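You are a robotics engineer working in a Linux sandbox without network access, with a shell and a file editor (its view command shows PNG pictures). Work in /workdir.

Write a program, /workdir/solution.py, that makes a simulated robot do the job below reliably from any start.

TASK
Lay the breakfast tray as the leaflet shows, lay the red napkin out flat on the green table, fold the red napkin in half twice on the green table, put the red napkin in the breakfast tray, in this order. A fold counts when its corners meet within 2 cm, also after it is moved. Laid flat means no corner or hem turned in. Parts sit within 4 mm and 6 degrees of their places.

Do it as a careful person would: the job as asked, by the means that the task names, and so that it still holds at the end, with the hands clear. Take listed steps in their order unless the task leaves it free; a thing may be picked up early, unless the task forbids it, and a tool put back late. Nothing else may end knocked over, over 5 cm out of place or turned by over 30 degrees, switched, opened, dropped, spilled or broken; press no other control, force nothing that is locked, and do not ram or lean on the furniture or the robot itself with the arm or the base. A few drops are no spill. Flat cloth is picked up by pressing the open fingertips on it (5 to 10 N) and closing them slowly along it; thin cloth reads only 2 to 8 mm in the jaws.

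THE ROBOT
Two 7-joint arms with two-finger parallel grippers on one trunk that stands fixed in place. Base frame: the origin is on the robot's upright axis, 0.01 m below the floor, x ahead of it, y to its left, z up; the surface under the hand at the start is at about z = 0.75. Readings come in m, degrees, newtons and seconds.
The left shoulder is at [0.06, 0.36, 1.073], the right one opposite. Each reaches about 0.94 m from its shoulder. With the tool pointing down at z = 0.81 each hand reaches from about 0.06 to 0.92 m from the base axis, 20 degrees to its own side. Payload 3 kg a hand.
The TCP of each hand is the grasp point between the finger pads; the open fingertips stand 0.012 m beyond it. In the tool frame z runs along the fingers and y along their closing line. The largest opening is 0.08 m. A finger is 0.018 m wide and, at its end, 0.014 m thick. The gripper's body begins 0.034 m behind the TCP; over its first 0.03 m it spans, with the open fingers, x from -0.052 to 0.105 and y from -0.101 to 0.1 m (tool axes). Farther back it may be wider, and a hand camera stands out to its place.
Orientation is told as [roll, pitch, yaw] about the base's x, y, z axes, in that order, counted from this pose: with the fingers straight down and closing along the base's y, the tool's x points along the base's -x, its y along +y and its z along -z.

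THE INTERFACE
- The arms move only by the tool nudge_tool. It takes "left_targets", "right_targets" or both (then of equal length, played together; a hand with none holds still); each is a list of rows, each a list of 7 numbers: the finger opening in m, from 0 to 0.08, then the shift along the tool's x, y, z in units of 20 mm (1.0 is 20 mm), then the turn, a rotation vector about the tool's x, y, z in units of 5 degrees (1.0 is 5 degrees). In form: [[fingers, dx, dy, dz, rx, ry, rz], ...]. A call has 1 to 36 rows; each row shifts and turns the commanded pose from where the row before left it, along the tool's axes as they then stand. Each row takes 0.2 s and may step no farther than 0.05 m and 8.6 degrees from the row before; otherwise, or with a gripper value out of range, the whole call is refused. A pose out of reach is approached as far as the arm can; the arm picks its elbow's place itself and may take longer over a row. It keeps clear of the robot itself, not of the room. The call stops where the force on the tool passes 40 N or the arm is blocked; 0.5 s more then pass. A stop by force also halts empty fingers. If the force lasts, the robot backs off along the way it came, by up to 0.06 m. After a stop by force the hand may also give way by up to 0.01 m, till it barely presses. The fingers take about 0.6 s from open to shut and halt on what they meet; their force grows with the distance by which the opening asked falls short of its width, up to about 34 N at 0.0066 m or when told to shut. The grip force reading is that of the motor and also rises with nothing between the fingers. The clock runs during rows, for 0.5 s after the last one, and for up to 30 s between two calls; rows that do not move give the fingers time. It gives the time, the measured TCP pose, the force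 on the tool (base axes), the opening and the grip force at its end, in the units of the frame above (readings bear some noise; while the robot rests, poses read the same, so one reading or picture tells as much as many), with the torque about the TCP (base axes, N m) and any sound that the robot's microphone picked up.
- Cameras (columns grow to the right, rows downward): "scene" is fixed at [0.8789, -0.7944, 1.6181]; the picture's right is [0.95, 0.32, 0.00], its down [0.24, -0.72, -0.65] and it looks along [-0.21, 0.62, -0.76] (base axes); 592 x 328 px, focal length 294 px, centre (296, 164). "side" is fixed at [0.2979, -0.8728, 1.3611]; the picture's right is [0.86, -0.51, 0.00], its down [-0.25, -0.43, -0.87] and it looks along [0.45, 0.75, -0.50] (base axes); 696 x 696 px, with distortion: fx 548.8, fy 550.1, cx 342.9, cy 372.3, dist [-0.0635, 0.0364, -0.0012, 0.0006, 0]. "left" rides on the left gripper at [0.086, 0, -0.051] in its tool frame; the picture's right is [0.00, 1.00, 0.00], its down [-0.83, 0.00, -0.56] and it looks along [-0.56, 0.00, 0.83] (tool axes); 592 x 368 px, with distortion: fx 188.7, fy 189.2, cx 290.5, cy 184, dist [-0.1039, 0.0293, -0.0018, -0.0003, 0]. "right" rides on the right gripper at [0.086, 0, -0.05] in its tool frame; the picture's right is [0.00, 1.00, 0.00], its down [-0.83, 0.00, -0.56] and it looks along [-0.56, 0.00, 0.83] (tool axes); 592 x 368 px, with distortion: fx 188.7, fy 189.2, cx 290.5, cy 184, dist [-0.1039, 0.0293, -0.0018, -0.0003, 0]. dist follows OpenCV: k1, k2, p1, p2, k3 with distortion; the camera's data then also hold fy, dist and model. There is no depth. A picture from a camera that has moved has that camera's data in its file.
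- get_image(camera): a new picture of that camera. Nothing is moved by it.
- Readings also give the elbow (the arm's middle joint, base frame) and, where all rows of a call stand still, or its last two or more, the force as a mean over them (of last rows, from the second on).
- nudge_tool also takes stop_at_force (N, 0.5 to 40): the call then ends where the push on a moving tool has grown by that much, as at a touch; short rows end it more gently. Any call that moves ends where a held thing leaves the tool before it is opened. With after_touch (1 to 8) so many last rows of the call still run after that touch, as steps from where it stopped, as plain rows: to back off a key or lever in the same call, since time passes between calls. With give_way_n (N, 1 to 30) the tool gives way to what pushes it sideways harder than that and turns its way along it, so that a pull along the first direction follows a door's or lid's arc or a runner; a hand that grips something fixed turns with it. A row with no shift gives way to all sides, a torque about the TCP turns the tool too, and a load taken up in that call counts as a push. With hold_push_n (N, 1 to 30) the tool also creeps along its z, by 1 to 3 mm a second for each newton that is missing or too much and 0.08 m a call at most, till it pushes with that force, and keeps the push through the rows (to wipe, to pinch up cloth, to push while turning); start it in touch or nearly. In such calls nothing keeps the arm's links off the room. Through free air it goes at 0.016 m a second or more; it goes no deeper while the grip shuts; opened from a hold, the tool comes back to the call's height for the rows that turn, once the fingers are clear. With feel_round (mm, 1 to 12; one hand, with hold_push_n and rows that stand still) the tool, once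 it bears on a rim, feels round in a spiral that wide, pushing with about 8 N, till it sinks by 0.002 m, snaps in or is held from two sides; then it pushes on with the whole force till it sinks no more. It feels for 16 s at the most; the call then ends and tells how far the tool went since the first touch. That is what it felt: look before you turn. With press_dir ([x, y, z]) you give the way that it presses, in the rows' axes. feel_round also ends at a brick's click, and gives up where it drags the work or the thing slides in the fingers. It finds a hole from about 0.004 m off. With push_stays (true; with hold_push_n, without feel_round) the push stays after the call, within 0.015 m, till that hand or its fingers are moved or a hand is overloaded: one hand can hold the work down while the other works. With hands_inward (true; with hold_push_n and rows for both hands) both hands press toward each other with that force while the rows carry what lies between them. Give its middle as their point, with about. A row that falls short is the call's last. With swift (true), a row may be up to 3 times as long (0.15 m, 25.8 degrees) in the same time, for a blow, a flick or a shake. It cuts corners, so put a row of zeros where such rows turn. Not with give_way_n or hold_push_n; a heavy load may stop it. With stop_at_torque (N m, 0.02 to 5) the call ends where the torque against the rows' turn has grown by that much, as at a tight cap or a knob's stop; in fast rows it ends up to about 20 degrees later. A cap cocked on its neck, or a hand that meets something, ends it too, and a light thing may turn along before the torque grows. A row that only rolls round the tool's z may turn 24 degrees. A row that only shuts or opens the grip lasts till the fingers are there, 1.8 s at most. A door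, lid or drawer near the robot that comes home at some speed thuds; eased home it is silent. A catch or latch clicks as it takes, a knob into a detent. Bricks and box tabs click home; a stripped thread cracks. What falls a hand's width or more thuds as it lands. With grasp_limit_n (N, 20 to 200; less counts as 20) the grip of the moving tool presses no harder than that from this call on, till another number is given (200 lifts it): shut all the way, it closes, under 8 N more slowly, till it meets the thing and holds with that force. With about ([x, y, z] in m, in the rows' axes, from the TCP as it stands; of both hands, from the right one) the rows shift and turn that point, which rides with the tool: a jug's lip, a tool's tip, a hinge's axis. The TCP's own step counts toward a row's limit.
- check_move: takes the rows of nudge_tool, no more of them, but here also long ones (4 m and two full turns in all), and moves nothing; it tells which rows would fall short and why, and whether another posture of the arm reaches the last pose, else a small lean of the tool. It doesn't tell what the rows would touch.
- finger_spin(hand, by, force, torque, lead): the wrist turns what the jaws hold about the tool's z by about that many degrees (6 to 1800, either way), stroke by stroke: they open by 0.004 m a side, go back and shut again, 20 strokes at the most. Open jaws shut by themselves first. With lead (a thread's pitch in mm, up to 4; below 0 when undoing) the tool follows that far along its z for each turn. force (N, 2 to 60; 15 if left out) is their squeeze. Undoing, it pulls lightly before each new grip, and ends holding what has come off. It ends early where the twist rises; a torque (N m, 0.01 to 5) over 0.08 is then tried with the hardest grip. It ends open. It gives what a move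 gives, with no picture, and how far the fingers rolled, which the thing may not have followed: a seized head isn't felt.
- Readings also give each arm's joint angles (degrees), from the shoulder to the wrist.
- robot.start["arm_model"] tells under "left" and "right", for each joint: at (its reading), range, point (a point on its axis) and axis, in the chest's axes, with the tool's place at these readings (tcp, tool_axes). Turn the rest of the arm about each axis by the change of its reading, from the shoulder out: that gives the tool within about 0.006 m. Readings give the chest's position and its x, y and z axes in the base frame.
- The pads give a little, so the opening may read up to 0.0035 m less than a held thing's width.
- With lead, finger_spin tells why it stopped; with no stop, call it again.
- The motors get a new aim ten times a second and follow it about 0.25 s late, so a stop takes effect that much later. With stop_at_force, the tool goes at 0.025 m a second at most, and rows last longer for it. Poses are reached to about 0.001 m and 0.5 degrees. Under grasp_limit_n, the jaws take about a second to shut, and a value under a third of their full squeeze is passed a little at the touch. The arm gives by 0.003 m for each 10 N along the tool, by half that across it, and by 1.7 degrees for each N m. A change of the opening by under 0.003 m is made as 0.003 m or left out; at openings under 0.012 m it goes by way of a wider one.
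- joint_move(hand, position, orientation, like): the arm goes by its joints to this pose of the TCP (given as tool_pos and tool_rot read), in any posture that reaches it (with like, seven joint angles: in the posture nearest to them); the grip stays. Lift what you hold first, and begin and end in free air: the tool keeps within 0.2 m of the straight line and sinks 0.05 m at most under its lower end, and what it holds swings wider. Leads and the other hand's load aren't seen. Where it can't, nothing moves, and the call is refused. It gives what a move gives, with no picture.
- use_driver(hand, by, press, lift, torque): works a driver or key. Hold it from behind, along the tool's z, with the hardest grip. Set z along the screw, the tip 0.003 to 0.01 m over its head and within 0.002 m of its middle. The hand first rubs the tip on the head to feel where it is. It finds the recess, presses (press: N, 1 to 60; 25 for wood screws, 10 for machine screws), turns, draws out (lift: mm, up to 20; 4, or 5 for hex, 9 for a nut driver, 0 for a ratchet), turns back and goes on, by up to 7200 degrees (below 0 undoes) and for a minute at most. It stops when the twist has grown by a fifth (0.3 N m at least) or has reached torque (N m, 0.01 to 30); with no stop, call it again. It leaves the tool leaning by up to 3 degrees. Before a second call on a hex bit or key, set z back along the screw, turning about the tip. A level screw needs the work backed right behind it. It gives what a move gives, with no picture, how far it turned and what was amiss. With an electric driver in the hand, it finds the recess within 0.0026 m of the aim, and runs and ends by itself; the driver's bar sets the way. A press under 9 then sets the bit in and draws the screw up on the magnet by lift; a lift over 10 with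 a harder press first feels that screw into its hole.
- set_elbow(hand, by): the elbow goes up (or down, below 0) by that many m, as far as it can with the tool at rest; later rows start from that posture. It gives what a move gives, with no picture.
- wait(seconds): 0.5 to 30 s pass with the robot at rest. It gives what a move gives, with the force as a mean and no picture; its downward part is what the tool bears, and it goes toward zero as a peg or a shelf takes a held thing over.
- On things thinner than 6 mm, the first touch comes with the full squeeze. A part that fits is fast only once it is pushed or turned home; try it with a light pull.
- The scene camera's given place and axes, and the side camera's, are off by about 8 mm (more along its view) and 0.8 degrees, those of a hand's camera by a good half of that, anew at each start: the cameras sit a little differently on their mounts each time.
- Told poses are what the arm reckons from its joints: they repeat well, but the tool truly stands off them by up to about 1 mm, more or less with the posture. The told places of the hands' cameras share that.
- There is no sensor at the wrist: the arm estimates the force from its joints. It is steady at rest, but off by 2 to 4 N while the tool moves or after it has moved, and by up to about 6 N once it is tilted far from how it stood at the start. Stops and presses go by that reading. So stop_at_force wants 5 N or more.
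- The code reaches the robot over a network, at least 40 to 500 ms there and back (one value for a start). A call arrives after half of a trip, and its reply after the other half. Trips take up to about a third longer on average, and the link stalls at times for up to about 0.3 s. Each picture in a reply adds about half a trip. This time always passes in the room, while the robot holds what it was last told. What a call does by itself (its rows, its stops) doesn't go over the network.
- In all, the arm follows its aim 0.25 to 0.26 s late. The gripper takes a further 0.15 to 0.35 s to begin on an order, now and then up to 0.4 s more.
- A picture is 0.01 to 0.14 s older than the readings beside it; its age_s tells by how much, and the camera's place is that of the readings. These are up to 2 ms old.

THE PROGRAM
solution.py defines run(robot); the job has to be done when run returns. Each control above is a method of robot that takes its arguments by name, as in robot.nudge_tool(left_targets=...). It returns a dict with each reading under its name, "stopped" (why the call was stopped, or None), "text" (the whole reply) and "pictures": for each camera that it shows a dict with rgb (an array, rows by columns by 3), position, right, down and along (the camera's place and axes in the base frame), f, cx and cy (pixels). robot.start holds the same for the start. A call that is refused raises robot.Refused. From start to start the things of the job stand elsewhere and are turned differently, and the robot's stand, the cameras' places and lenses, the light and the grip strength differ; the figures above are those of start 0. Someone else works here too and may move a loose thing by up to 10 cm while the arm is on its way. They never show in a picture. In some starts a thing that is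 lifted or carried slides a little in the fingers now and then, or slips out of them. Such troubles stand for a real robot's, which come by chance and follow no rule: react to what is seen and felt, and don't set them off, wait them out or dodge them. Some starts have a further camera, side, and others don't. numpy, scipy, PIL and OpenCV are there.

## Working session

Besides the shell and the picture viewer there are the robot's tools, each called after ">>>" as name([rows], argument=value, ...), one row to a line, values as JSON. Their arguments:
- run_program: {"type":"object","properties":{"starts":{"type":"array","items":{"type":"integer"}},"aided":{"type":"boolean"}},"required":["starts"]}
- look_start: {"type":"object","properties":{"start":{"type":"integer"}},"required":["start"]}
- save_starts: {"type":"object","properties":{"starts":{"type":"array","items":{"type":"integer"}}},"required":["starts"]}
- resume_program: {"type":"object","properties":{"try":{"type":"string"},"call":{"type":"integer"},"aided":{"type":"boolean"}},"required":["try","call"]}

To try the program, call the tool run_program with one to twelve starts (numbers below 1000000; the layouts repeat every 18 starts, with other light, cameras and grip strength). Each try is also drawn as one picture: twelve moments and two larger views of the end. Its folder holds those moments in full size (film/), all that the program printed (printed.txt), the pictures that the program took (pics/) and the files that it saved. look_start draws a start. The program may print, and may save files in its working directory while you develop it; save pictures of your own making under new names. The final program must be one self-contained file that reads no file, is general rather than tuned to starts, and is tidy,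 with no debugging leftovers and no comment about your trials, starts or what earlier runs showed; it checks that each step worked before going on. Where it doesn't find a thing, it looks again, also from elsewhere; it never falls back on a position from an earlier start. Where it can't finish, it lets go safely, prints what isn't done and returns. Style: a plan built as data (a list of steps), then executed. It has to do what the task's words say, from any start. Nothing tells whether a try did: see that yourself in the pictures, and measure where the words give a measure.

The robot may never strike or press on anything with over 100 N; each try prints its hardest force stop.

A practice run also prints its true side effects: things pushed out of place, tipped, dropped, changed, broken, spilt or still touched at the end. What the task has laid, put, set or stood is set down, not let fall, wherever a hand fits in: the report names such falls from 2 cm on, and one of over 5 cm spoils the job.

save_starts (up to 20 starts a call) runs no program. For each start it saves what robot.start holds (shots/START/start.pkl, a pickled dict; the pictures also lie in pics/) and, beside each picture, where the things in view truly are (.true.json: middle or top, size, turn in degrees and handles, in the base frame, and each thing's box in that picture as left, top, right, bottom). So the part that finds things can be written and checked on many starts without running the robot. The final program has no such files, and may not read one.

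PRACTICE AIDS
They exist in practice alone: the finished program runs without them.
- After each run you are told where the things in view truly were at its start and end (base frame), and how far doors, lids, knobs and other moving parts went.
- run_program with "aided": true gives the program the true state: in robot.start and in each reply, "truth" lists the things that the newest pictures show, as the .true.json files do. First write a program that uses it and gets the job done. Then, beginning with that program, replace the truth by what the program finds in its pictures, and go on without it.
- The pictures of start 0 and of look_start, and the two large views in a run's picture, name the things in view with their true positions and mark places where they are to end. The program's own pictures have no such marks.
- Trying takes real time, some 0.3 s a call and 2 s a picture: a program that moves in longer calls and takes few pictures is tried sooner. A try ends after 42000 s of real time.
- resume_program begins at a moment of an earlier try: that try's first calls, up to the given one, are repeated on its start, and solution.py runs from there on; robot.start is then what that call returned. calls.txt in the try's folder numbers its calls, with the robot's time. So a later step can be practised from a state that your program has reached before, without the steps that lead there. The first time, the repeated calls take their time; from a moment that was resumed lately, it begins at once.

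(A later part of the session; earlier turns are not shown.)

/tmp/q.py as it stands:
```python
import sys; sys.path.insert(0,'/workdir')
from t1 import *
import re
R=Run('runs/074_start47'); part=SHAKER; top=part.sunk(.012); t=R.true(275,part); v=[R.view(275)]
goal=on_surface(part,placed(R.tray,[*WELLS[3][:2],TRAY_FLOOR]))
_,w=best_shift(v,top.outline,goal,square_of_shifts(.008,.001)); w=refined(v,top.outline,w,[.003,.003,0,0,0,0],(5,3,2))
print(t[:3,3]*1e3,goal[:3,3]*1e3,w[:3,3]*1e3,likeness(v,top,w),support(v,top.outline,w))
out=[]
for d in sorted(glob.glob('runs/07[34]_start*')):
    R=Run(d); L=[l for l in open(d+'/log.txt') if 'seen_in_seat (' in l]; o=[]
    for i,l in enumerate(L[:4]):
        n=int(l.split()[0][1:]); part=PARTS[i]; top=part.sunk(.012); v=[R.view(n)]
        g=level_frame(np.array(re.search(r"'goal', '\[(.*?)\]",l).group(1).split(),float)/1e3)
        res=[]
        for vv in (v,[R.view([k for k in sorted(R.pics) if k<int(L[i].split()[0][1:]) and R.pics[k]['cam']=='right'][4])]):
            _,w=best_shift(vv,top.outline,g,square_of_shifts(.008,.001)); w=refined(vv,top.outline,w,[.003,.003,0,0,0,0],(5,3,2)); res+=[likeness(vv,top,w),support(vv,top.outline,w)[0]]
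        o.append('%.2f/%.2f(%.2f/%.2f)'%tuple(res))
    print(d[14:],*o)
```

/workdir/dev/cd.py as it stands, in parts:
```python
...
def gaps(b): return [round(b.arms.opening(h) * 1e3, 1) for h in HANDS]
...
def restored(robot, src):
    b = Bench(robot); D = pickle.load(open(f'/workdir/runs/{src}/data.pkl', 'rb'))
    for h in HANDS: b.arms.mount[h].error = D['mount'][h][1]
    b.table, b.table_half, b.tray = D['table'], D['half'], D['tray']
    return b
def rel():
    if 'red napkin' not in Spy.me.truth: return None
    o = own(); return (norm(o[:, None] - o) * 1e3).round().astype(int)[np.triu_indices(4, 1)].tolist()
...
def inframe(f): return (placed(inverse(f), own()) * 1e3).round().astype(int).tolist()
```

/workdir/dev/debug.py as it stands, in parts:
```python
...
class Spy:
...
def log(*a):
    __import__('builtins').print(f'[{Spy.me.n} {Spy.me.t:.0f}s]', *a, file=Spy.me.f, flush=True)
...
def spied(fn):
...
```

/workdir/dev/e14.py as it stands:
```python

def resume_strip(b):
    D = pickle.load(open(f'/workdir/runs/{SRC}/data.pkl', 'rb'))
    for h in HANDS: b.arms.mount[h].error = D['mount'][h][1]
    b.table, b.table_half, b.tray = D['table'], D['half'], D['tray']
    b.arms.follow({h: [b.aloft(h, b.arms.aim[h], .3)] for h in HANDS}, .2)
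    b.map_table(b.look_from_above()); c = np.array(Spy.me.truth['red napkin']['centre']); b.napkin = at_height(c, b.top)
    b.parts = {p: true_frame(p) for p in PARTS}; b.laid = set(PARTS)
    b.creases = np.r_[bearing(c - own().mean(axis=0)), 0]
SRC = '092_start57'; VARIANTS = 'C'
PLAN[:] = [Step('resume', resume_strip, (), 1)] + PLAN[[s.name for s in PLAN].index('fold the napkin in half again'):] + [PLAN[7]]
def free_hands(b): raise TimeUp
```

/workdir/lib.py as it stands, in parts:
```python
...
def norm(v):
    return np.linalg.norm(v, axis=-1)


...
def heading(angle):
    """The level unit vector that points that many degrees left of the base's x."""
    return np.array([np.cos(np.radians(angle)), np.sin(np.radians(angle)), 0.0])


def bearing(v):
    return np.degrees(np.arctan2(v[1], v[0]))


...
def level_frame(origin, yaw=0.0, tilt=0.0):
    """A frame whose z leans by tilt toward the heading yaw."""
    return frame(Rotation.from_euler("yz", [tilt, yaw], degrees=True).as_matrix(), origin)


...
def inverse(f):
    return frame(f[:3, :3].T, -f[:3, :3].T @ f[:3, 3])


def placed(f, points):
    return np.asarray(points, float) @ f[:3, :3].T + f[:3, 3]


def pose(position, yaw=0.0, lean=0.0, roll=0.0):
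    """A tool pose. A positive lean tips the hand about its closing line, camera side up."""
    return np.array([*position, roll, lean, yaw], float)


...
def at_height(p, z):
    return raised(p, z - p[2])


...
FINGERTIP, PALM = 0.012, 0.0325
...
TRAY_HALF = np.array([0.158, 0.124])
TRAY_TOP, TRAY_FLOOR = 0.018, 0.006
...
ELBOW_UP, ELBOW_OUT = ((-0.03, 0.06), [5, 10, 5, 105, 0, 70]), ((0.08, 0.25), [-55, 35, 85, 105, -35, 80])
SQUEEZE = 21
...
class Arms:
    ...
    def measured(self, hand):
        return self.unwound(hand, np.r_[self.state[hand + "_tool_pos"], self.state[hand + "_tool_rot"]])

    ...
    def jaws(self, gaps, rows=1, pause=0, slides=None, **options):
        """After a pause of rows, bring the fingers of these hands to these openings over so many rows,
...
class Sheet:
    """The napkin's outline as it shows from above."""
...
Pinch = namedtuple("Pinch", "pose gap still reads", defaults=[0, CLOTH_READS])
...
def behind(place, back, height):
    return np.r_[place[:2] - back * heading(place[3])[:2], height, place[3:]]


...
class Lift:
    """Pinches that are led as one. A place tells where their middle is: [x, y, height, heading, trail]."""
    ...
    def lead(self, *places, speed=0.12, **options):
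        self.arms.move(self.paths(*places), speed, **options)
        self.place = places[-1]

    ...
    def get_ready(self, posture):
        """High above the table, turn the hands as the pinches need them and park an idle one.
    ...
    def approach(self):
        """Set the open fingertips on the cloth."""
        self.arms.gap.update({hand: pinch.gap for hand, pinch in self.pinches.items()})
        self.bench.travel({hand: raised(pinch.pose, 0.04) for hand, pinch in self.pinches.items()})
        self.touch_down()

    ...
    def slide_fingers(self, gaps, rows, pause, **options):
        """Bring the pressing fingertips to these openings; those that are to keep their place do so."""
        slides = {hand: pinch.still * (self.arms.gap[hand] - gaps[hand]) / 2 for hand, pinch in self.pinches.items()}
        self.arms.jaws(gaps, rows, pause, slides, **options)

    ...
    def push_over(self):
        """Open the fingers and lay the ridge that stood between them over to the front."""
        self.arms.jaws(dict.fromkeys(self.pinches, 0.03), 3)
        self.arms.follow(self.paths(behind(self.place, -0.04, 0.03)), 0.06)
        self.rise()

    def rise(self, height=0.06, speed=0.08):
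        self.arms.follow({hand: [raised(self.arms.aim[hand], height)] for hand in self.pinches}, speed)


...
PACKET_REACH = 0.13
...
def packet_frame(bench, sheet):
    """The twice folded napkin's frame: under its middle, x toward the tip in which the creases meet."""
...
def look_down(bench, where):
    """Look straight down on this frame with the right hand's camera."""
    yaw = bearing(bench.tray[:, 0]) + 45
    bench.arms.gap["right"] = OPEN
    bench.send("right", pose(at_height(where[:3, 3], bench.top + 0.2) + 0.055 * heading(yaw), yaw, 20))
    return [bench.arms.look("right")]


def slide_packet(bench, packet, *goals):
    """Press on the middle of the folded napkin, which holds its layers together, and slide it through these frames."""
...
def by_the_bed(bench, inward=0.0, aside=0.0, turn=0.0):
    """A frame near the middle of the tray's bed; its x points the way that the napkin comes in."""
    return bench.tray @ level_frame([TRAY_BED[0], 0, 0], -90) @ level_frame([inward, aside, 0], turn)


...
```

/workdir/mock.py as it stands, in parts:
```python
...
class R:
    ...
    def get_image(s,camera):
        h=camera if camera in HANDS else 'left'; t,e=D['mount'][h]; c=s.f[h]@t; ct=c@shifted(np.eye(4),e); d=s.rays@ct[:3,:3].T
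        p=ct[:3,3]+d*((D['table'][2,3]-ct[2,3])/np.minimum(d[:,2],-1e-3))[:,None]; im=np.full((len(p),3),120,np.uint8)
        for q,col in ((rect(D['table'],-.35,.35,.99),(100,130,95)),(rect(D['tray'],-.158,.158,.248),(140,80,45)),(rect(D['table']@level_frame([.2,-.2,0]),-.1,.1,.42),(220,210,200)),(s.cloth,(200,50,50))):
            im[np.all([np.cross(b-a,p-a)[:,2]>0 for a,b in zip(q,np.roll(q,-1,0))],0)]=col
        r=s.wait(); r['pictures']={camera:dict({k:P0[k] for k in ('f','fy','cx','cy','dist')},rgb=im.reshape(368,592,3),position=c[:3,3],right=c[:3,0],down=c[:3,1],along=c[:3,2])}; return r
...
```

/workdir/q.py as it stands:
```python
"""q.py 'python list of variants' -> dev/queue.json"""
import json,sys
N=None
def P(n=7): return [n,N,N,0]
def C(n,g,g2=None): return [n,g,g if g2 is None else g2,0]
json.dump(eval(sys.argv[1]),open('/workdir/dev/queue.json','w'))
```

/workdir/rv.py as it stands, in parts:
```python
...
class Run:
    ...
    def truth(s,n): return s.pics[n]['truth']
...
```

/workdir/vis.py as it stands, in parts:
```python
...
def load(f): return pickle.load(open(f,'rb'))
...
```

View /workdir/pics/a.png

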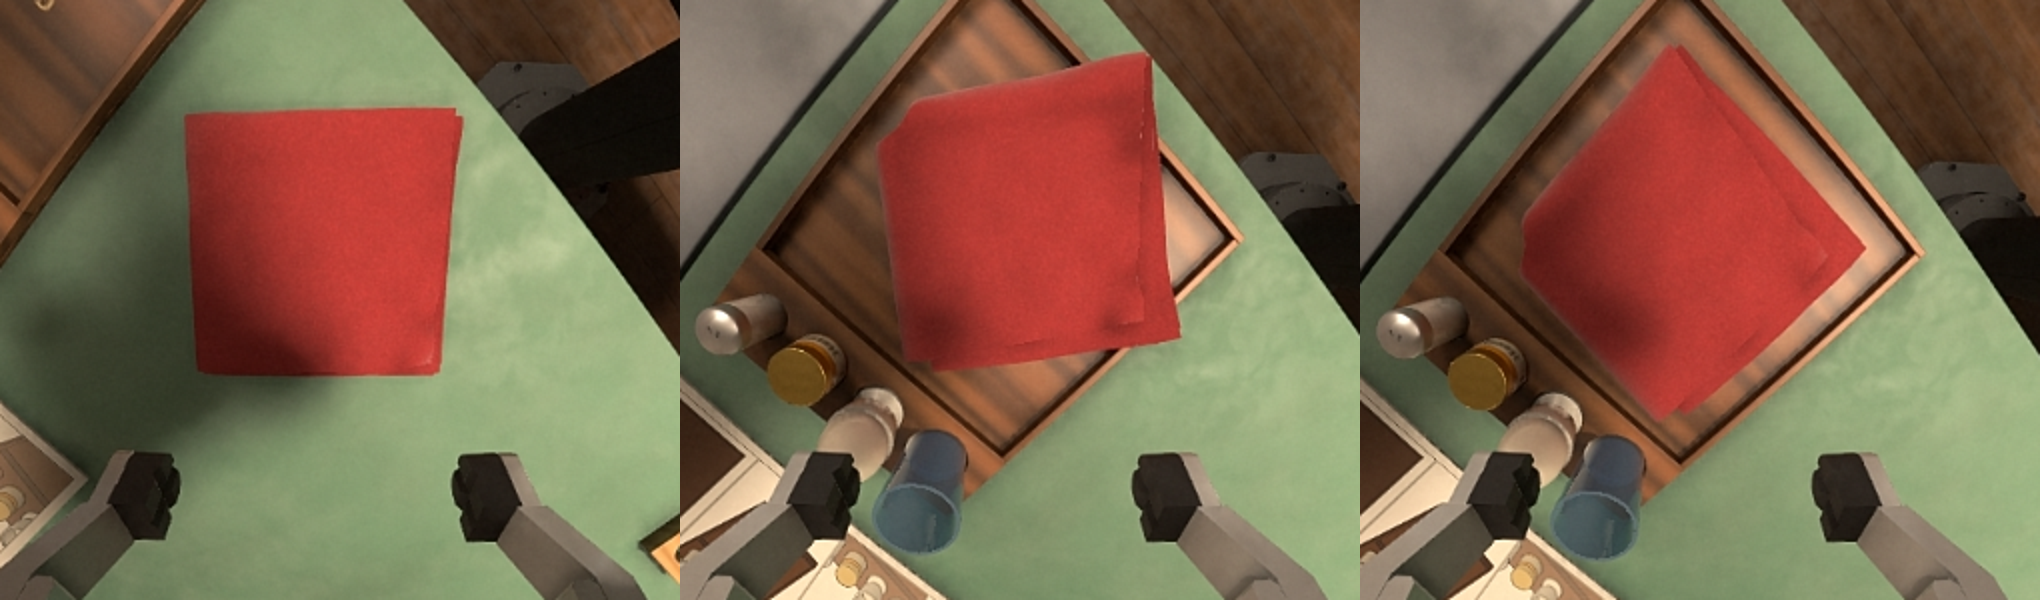

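View /workdir/runs/110_start57/film/08_778s.png

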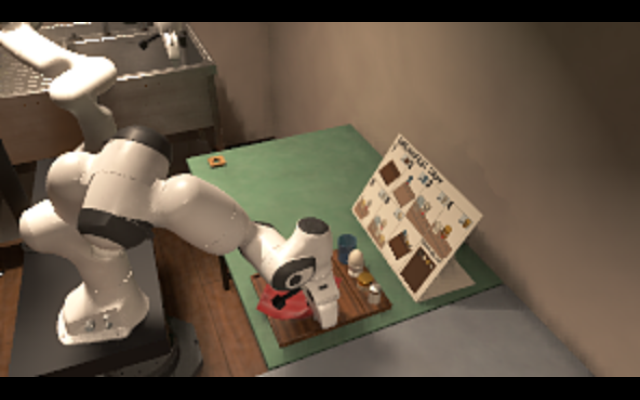

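```bash
cd /workdir
cat > dev/e15.py <<'EOF'
import json
def variant():
    q = json.load(open('/workdir/dev/queue.json')); json.dump(q[1:], open('/workdir/dev/queue.json', 'w')); log('VARIANT', q[0]); return q[0]
def zoom(b, cam='right', box=np.s_[90:340, 140:440]):
    im = np.array(b.robot.get_image(camera=cam)['pictures'][cam]['rgb'], np.float32)[box]
    im = 255 * np.clip(im / np.percentile(im, 99), 0, 1) ** .7
    cv2.imwrite(f'shot_{Spy.me.n:04d}.png', cv2.resize(im, (360, 300), interpolation=cv2.INTER_CUBIC).clip(0, 255).astype(np.uint8)[..., ::-1])
def carry(b, V):
    a = b.arms; R = 'right'
    waiting = by_the_bed(b, -TRAY_HALF[1] - 0.04 - PACKET_REACH, -0.01); entered = by_the_bed(b, -0.01, -0.01)
    def note(tag, pic=True):
        pic and zoom(b); c = np.array(inframe(waiting)); log('T1', tag, c[0], (c[1:] - c[0]).tolist(), max(rel()), gaps(b)[1], round(float(a.measured(R)[2] - b.top) * 1e3, 1))
    sheet = Sheet(b, look_down(b, waiting)); note('start', 0)
    way = bearing(entered[:, 0]); tip = sheet.edge[(sheet.edge @ heading(way)).argmax()]
    g = V['gap']; site = at_height(tip - V.get('in', g / 2 - .002) * heading(way), b.top + FINGERTIP)
    l = Lift(b, {R: Pinch(pose(site, way + V.get('yaw', 90)), g, V.get('still', 1))}, way)
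    l.get_ready(ELBOW_OUT); l.approach()
    for kind, *x in V['legs']:
        if kind == 'p': l.slide_fingers({R: x[0]}, x[1], 7, hold_push_n=V.get('push', 5), grasp_limit_n=SQUEEZE)
        if kind == 'f': l.slide_fingers({R: x[0]}, x[1], 0, grasp_limit_n=SQUEEZE)
        if kind == 'r': l.rise(x[0], .02); continue
        note(kind)
    l.rise(.008, .02)
    end = np.r_[placed(entered, [PACKET_REACH - norm((tip - l.place[:3])[:2]), 0, 0])[:2], TRAY_FLOOR + V.get('low', .03), way, 0]; left = norm((end - l.place)[:2]); H = V.get('H', .065)
    l.lead(behind(l.place, 0, 0.04), behind(end, 0.8 * left, H), speed=.05); note('up')
    l.lead(behind(end, 0.45 * left, H), behind(end, 0.15 * left, 0.045), end, speed=.05); note('in', 0)
    if V.get('yaw', 90) == 90: l.push_over()
    else: a.jaws({R: g}, 4); l.rise()
    note('off', 0)
    sheet = Sheet(b, look_down(b, by_the_bed(b))); zoom(b, box=np.s_[20:300, 130:466])
    b.creases = way + np.array([45., -45]); packet = packet_frame(b, sheet); goal = by_the_bed(b, turn=45)
    slide_packet(b, packet, packet @ level_frame([0, 0, 0], 0.7 * bearing((goal @ inverse(packet))[:, 0])), goal); note('end', 0)
def run(robot):
    P = variant(); b = restored(robot, P.get('src', '110_start57'))
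    t = Spy.me.truth.get('breakfast tray')
    b.room = lambda h, p: .01; b.tray = pickle.load(open(f"/workdir/runs/{P.get('tray', '092_start57')}/data.pkl", 'rb'))['tray']
    carry(b, P)
run = spied(run)
EOF
./build.sh dev/debug.py dev/cd.py dev/e15.py; python3 q.py "[dict(gap=.055,legs=[['p',.025,6],['p',0,6]]), {'gap':.075,'in':.027,'yaw':180,'still':0,'low':.022,'legs':[['p',.075,1],['r',.002],['f',.03,6],['f',0,6]]}]"; grep -n "^58 \|^4[0-9][0-9] " runs/110_start57/calls.txt | sed -n 1,8p; head -3 runs/110_start57/calls.txt
```

```text
58:58 84.0 s get_image
400:400 743.1 s nudge_tool
401:401 744.9 s nudge_tool
402:402 749.9 s nudge_tool
403:403 751.4 s nudge_tool
404:404 754.2 s nudge_tool
405:405 754.3 s get_image
406:406 756.8 s nudge_tool
1 1.1 s wait
2 1.2 s get_image
3 1.4 s get_image
```

```bash
cd /workdir && ls && cat build.sh && cat dev/queue.json && cat dev/e15.py && cat ex.sh && cat q.py
```

```text
J.pkl
__pycache__
ba.pkl
ba.py
build.sh
cc.py
dev
ed.py
ex.sh
f2.py
flat.pkl
fv.py
jt.py
lay.py
lg.sh
lib.py
ln.sh
mem.sh
mock.py
mont.py
nl.sh
pad.py
pad2.py
pics
q.py
runs
rv.py
sh.py
shots
solution.py
sq.py
src
src_old1
src_old10
src_old2
src_old3
src_old4
src_old5
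src_old6
src_old7
src_old8
src_old9
start0
sv.py
t1.py
t10.py
t11.py
t12.py
t13.py
t14.py
t15.py
t16.py
t17.py
t18.py
t19.py
t1b.py
t2.py
t20.py
t21.py
t22.py
t23.py
t24.py
t25.py
t26.py
t27.py
t3.py
t4.py
t5.py
t6.py
t7.py
t8.py
t9.py
t_list.py
tc.py
tops.py
tv1.py
tv2.py
tv3.py
tv4.py
tv5.py
vis.py
#!/bin/sh
# build.sh [extra dev files]: concatenates src/*.py (+ dev files) into solution.py
cd /workdir && cat src/*.py "$@" > solution.py && cat src/*.py dev/debug.py > lib.py && python3 -m py_compile solution.py
[{"gap": 0.055, "legs": [["p", 0.025, 6], ["p", 0, 6]]}, {"gap": 0.075, "in": 0.027, "yaw": 180, "still": 0, "low": 0.022, "legs": [["p", 0.075, 1], ["r", 0.002], ["f", 0.03, 6], ["f", 0, 6]]}]import json
def variant():
    q = json.load(open('/workdir/dev/queue.json')); json.dump(q[1:], open('/workdir/dev/queue.json', 'w')); log('VARIANT', q[0]); return q[0]
def zoom(b, cam='right', box=np.s_[90:340, 140:440]):
    im = np.array(b.robot.get_image(camera=cam)['pictures'][cam]['rgb'], np.float32)[box]
    im = 255 * np.clip(im / np.percentile(im, 99), 0, 1) ** .7
    cv2.imwrite(f'shot_{Spy.me.n:04d}.png', cv2.resize(im, (360, 300), interpolation=cv2.INTER_CUBIC).clip(0, 255).astype(np.uint8)[..., ::-1])
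def carry(b, V):
    a = b.arms; R = 'right'
    waiting = by_the_bed(b, -TRAY_HALF[1] - 0.04 - PACKET_REACH, -0.01); entered = by_the_bed(b, -0.01, -0.01)
    def note(tag, pic=True):
        pic and zoom(b); c = np.array(inframe(waiting)); log('T1', tag, c[0], (c[1:] - c[0]).tolist(), max(rel()), gaps(b)[1], round(float(a.measured(R)[2] - b.top) * 1e3, 1))
    sheet = Sheet(b, look_down(b, waiting)); note('start', 0)
    way = bearing(entered[:, 0]); tip = sheet.edge[(sheet.edge @ heading(way)).argmax()]
    g = V['gap']; site = at_height(tip - V.get('in', g / 2 - .002) * heading(way), b.top + FINGERTIP)
    l = Lift(b, {R: Pinch(pose(site, way + V.get('yaw', 90)), g, V.get('still', 1))}, way)
    l.get_ready(ELBOW_OUT); l.approach()
    for kind, *x in V['legs']:
        if kind == 'p': l.slide_fingers({R: x[0]}, x[1], 7, hold_push_n=V.get('push', 5), grasp_limit_n=SQUEEZE)
        if kind == 'f': l.slide_fingers({R: x[0]}, x[1], 0, grasp_limit_n=SQUEEZE)
        if kind == 'r': l.rise(x[0], .02); continue
        note(kind)
    l.rise(.008, .02)
    end = np.r_[placed(entered, [PACKET_REACH - norm((tip - l.place[:3])[:2]), 0, 0])[:2], TRAY_FLOOR + V.get('low', .03), way, 0]; left = norm((end - l.place)[:2]); H = V.get('H', .065)
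    l.lead(behind(l.place, 0, 0.04), behind(end, 0.8 * left, H), speed=.05); note('up')
    l.lead(behind(end, 0.45 * left, H), behind(end, 0.15 * left, 0.045), end, speed=.05); note('in', 0)
    if V.get('yaw', 90) == 90: l.push_over()
    else: a.jaws({R: g}, 4); l.rise()
    note('off', 0)
    sheet = Sheet(b, look_down(b, by_the_bed(b))); zoom(b, box=np.s_[20:300, 130:466])
    b.creases = way + np.array([45., -45]); packet = packet_frame(b, sheet); goal = by_the_bed(b, turn=45)
    slide_packet(b, packet, packet @ level_frame([0, 0, 0], 0.7 * bearing((goal @ inverse(packet))[:, 0])), goal); note('end', 0)
def run(robot):
    P = variant(); b = restored(robot, P.get('src', '110_start57'))
    t = Spy.me.truth.get('breakfast tray')
    b.room = lambda h, p: .01; b.tray = pickle.load(open(f"/workdir/runs/{P.get('tray', '092_start57')}/data.pkl", 'rb'))['tray']
    carry(b, P)
run = spied(run)
#!/bin/sh
for r in "$@"; do grep -hE "VARIANT|\] [FT][0-9]|Error|Setback|passed its|leant" runs/${r}_*/log.txt | sed 's/^\[[0-9]* [0-9]*s\] //; s/,//g' | cut -c1-150; done
"""q.py 'python list of variants' -> dev/queue.json"""
import json,sys
N=None
def P(n=7): return [n,N,N,0]
def C(n,g,g2=None): return [n,g,g if g2 is None else g2,0]
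json.dump(eval(sys.argv[1]),open('/workdir/dev/queue.json','w'))
```

```bash
cd /workdir && cat src/85_lift.py
```

```text
# ---------------------------------------------------------------- holding the napkin

# How far from its shoulder a hand works: high over the table, down on it, and there with room to spare.
HIGH_RANGE, LOW_RANGE, EASY_RANGE = (0.27, 0.88), (0.38, 0.82), (0.39, 0.78)
ARMS_APART, LEAST_SPAN = 0.018, 0.19
CLOTH_READS, ONE_LAYER_READS, STALLED_READS = (0.001, 0.02), 0.00255, 0.008
SPLAY = 0.02
PINCH_PUSH, RESTING_PUSH = 9, 5

# A pinch's pose is that of the open fingers on the cloth. As they shut, the one on the tool's
# +y or -y side may keep its place: then still is 1 or -1, else 0. It reads within a range once it holds.
Pinch = namedtuple("Pinch", "pose gap still reads", defaults=[0, CLOTH_READS])
# How cloth is laid down: how long and wide it lies, how far the hands go while it sinks, how high they end,
# by what angle their fingers trail, and how they are to stand about its middle when they take it next.
Drape = namedtuple("Drape", "length width run height trail next_stances")


def face_to_face(distance, yaw):
    """The stance of two hands that face each other, the left one with this yaw."""
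    return {hand: pose(-side * distance / 2 * heading(yaw), yaw + 90 - 90 * side) for hand, side in SIDE.items()}


def side_by_side(ahead):
    """The stance of two hands that hold a hem."""
    return {hand: pose([ahead, 0.14 * side, 0]) for hand, side in SIDE.items()}


def find_lanes(bench, stance, drape, facings):
    """Places to end a lay in, each after how tight it is there for the cloth and for hands that stand like this.

    The roomiest come first; above a tightness of 1, something hardly fits.
    """
    def off(mask):
        return chart.read(-chart.depth_in(mask), ends, 1)

    def least(margin, offsets):
        """For each end, the least that the margin comes to at these offsets from it."""
        cells = np.round(offsets @ bench.table[:3, :2] / (3 * chart.cell)).astype(int)
        shape = np.zeros([2 * abs(cells).max() + 1] * 2, np.uint8)
        shape[tuple(cells.T + abs(cells).max())] = 1
        return cv2.erode(margin.astype(np.float32), shape, borderType=cv2.BORDER_REPLICATE)

    chart = bench.chart
    bench.note_heights()
    ends = chart.point(np.moveaxis(np.indices(np.array(chart.bare.shape) // 3 + 20), 0, -1) * 3 - 30)
    on_table, off_wall = 1.5 * (bench.within_edges(ends) - 0.03), 2 * bench.before_wall(ends) - 0.02
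    off_things, off_tall_things, off_leaflet = (off(bench.heights[0] > height) for height in (0.003, 0.03, 0.16))
    off_loose_things = off((bench.fixed > 0) & (chart.distance_to(bench.on_tray | bench.tall) > 0.03))
    stations = [(stance, 0, LOW_RANGE, 0.02), (stance, drape.run, HIGH_RANGE, 0.08)]
    stations += [(poses, drape.length / 2 - 0.015, EASY_RANGE, 0.01) for poses in drape.next_stances]
    lanes = []
    for facing in facings:
        lane, forward = level_frame([0, 0, 0], facing), level_frame([0, 0, 0], wrapped(facing, 0, 180))
        across = (-drape.width / 2, drape.width / 2)
        lying, swept = (placed(lane, box((0.015 - length, 0.015), across, (0, 0), 0.03))
                        for length in (drape.length, drape.run + 0.03))
        margins = [least(on_table, lying), least(off_things, lying) - 0.01, least(off_loose_things, swept) - 0.025,
                   least(off_tall_things, swept) + 0.02]
        for (poses, back, (near, far), leeway), hand in product(stations, HANDS):
            if hand in poses:
                tool = level_frame(-back * heading(facing)) @ forward @ tool_frame(poses[hand])
                stretch = norm((ends + tool[:3, 3] - bench.arms.shoulder[hand])[..., :2])
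                body = placed(tool, HAND_BODY)
                wrist = placed(level_frame(tool[:3, 3], -20 * SIDE[hand]) @ MIRROR[hand], UNDER_WRIST)
                margins += [stretch - near, 1.5 * (far - stretch), least(off_tall_things, body) + leeway,
                            least(off_leaflet, wrist) + 2 * leeway - 0.03, least(off_wall, body)]
        tightness = np.exp(-np.array(margins) / 0.015).sum(axis=0)
        tightness += 6 * (ends[..., 1] - drape.length / 2 * lane[1, 0]) ** 2
        for _ in range(3):
            end = ends.reshape(-1, 3)[tightness.argmin()]
            lane = np.r_[end[:2], drape.height, facing, drape.trail]
            middle = level_frame(end - (drape.length / 2 - 0.015) * heading(facing)) @ forward
            gaps = [bench.arms.gap_between({hand: carried(p, middle) for hand, p in poses.items()})
                    for poses in (stance, *drape.next_stances) if len(poses) == 2]
            lanes.append((tightness.min() + np.exp((ARMS_APART - np.array(gaps)) / 0.01).sum(), lane))
            tightness[norm(ends - end) < 0.025] = np.inf
    return sorted(lanes, key=lambda option: option[0])


def ways_to_lay(bench, stance, drape, facings):
    """Lanes with their drapes, the best first. A long run is worth some tightness: it opens curled corners."""
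    drapes = [(cost, drape._replace(run=drape.length + more)) for cost, more in ((0, 0.13), (0.5, 0.08), (1.5, 0.03))]
    options = [(tightness + cost, lane, drape) for cost, drape in drapes
               for tightness, lane in find_lanes(bench, stance, drape, facings)]
    return [option[1:] for option in sorted(options, key=lambda option: option[0])]


def behind(place, back, height):
    return np.r_[place[:2] - back * heading(place[3])[:2], height, place[3:]]


def descent(lane, drape):
    """The places that the hands pass as they lay cloth down in this lane."""
    return [behind(lane, drape.run, drape.length + 0.025), behind(lane, drape.run - 0.01, drape.length + 0.003),
            behind(lane, drape.length - 0.03, drape.length - 0.04), behind(lane, 0.02, drape.height + 0.005), lane]


class Lift:
    """Pinches that are led as one. A place tells where their middle is: [x, y, height, heading, trail]."""

    def __init__(self, bench, pinches, facing):
        self.bench, self.arms, self.pinches = bench, bench.arms, pinches
        poses = {hand: p + np.r_[still * gap / 2 * heading(p[5] + 90), 0, 0, 0]
                 for hand, (p, gap, still, _) in pinches.items()}
        middle = np.mean([p[:3] for p in poses.values()], axis=0)
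        self.place = np.r_[middle - UP * bench.top, facing, 0]
        self.offsets = {hand: carried(p, inverse(level_frame(middle, facing))) for hand, p in poses.items()}
        self.way_in = {hand: [raised(pinch.pose, 0.1), pinch.pose] for hand, pinch in pinches.items()}

    def stance(self):
        """The hands' poses about their middle when they stand side by side."""
        about_turn = level_frame([0, 0, 0], self.place[3] - wrapped(self.place[3], 0, 180))
        return {hand: carried(p, about_turn) for hand, p in self.offsets.items()}

    def poses(self, place):
        motion = level_frame(place[:3] + UP * self.bench.top, place[3])
        poses = {hand: carried(p, motion) for hand, p in self.offsets.items()}
        if place[4]:
            tilt = min(place[4], np.interp(place[2], (0.02, 0.12), (0, 65)))
            return {hand: tipped(p, -heading(place[3]), tilt) for hand, p in poses.items()}
        return {hand: self.bench.reaching(hand, p[:3], p[5]) for hand, p in poses.items()}

    def paths(self, *places):
        stops = [self.place, *places]
        passed = [self.poses(place) for a, b in zip(stops, stops[1:])
                  for place in np.linspace(a, b, int(max(norm((b - a)[:3]) / 0.1, abs(b - a)[3] / 12)) + 2)[1:]]
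        return {hand: [poses[hand] for poses in passed] for hand in self.offsets}

    def lead(self, *places, speed=0.12, **options):
        self.arms.move(self.paths(*places), speed, **options)
        self.place = places[-1]

    def fits(self, *places):
        """Whether the hands have room and the arms keep clear of each other on the way through these places."""
        paths = self.paths(*places)
        passed = [dict(zip(paths, poses)) for poses in zip(*paths.values())]
        return (all(self.bench.room(hand, p) > -0.008 for poses in passed for hand, p in poses.items())
                and all(len(poses) == 1 or self.arms.gap_between(poses) > ARMS_APART for poses in passed))

    def can_pass(self, *places):
        """Whether the robot, too, finds that way possible from the posture that it has now."""
        return self.fits(*places) and self.arms.can_follow({hand: self.way_in[hand] + path
                                                            for hand, path in self.paths(*places).items()})

    def look_closely(self, sheet):
        """The napkin's outline, measured better from not far above the pinches."""
        self.bench.travel({hand: raised(pinch.pose, 0.15) for hand, pinch in self.pinches.items()})
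        return Sheet(self.bench, sheet.views + [self.arms.look(hand) for hand in self.pinches])

    def touch_down(self):
        self.arms.follow({hand: [at_height(self.arms.aim[hand], self.bench.top + FINGERTIP + 0.005)]
                          for hand in self.pinches}, 0.025, stop_at_force=7)

    def get_ready(self, posture):
        """High above the table, turn the hands as the pinches need them and park an idle one.

        Close to its shoulder, an arm presses steadily only with the elbow out.
        """
        bench, arms = self.bench, self.arms
        arms.move({hand: [bench.reaching(hand, arms.aim[hand][:3], self.pinches[hand].pose[5])
                          if hand in self.pinches else bench.parked(hand)] for hand in HANDS})
        for hand, pinch in self.pinches.items():
            arms.set_elbow(hand, posture if norm(arms.outward(hand, pinch.pose)) > 0.42 else ELBOW_OUT)

    def approach(self):
        """Set the open fingertips on the cloth."""
        self.arms.gap.update({hand: pinch.gap for hand, pinch in self.pinches.items()})
        self.bench.travel({hand: raised(pinch.pose, 0.04) for hand, pinch in self.pinches.items()})
        self.touch_down()

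    def press_and_slide(self, motions):
        """Set the fingertips on the cloth and take it along as each hand goes through its level motions."""
        arms = self.arms
        self.approach()
        self.slide_fingers({hand: arms.gap[hand] for hand in motions}, 1, 5, hold_push_n=RESTING_PUSH)
        arms.follow({hand: [carried(arms.aim[hand], motion) for motion in way] for hand, way in motions.items()},
                    0.035, hold_push_n=RESTING_PUSH)
        self.rise()

    def slide_fingers(self, gaps, rows, pause, **options):
        """Bring the pressing fingertips to these openings; those that are to keep their place do so."""
        slides = {hand: pinch.still * (self.arms.gap[hand] - gaps[hand]) / 2 for hand, pinch in self.pinches.items()}
        self.arms.jaws(gaps, rows, pause, slides, **options)

    def close(self, push=PINCH_PUSH):
        """Shut the pressing fingers gently; where they stall on a blunt ridge, squeeze it flat."""
        arms, shut = self.arms, dict.fromkeys(self.pinches, 0.0)
        self.slide_fingers(shut, 12, 7, hold_push_n=push, grasp_limit_n=SQUEEZE)
        stalled = {hand: 0.0 for hand in self.pinches if arms.opening(hand) > STALLED_READS}
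        for squeeze in (200, SQUEEZE) if stalled else ():
            arms.jaws(stalled, 1, 5, grasp_limit_n=squeeze)
        self.rise(0.008, 0.02)

    def gather(self):
        """Push two layers up into a ridge that stands by itself, and shut the fingers well above its foot.

        Down on the table, they would draw in more of the upper layer than of the lower one.
        """
        self.slide_fingers(dict.fromkeys(self.pinches, 0.022), 8, 7, hold_push_n=PINCH_PUSH, grasp_limit_n=SQUEEZE)
        self.rise(0.017, 0.02)
        self.arms.jaws(dict.fromkeys(self.pinches, 0.0), 4)

    def take(self, closing=close):
        """Press the open fingertips on the cloth, close them slowly along it and make sure that they hold it."""
        bench = self.bench
        earlier, bench.tried = bench.tried, bench.tried + [pinch.pose for pinch in self.pinches.values()]
        self.approach()
        closing(self)
        self.way_in = {hand: [] for hand in self.pinches}
        missed = [pinch.pose for hand, pinch in self.pinches.items()
                  if not pinch.reads[0] < self.arms.opening(hand) < pinch.reads[1]]
        if missed:
            bench.tried = earlier + missed
            self.unpinch()
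            self.rise()
            raise Setback("the fingers did not catch the napkin")

    def check(self):
        if min(self.arms.opening(hand) for hand in self.pinches) < CLOTH_READS[0]:
            raise Setback("the napkin slipped from the fingers")

    def shake(self, stroke):
        arms = self.arms
        arms.move({hand: [arms.aim[hand] + np.r_[stroke, 0, 0, 0], arms.aim[hand]] * 2 for hand in self.pinches},
                  0.74, swift=True)
        arms.rest(0.7)
        arms.aim.update({hand: arms.measured(hand) for hand in self.pinches})

    def span(self):
        return norm((self.offsets["left"] - self.offsets["right"])[:2])

    def set_apart(self, span):
        for p in self.offsets.values():
            p[:2] = 0, np.sign(p[1]) * span / 2

    def stretch(self):
        """Move the hands apart till the cloth between them is taut, then ease it a little."""
        least = self.span()
        self.set_apart(max(least, 0.4))
        self.arms.follow(self.paths(self.place), 0.008, stop_at_force=5)
        self.set_apart(max(least, norm((self.arms.measured("left") - self.arms.measured("right"))[:3]) - 0.012))
        self.lead(self.place)

    def lay(self, lane, drape, speed):
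        """Let the hanging hem graze the table, then sink while going ahead, so that the cloth trails out flat."""
        start, *onward = descent(lane, drape)
        self.bench.napkin = at_height(behind(lane, drape.length / 2, 0)[:3], self.bench.top)
        self.lead(start, speed=0.2)
        self.arms.rest(1.5)
        self.lead(*onward, speed=speed)

    def unpinch(self):
        """Loosen the fingers, then open them while they press, which smooths their pleat out."""
        self.touch_down()
        self.arms.jaws(dict.fromkeys(self.pinches, 0.012), 2)
        self.slide_fingers({hand: pinch.gap for hand, pinch in self.pinches.items()}, 10, 5, hold_push_n=RESTING_PUSH)

    def let_go_of_hem(self):
        """Land moving back and inward, which splays the drooping corners; then open, and draw the slack out."""
        spare = min(self.arms.gap_between(self.poses(self.place)) - ARMS_APART, self.span() - LEAST_SPAN)
        self.set_apart(self.span() - np.clip(spare, 0, 2 * SPLAY))
        self.lead(behind(self.place, SPLAY, FINGERTIP + 0.01), speed=0.05)
        self.unpinch()
        lane = level_frame([0, 0, 0], self.place[3])
        pulls = {hand: placed(lane, [2 * SPLAY, np.sign(p[1]) * SPLAY, 0]) for hand, p in self.offsets.items()}
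        self.arms.follow({hand: [self.arms.aim[hand] + np.r_[pull, 0, 0, 0]] for hand, pull in pulls.items()}, 0.03,
                         hold_push_n=RESTING_PUSH)

    def push_over(self):
        """Open the fingers and lay the ridge that stood between them over to the front."""
        self.arms.jaws(dict.fromkeys(self.pinches, 0.03), 3)
        self.arms.follow(self.paths(behind(self.place, -0.04, 0.03)), 0.06)
        self.rise()

    def rise(self, height=0.06, speed=0.08):
        self.arms.follow({hand: [raised(self.arms.aim[hand], height)] for hand in self.pinches}, speed)
```

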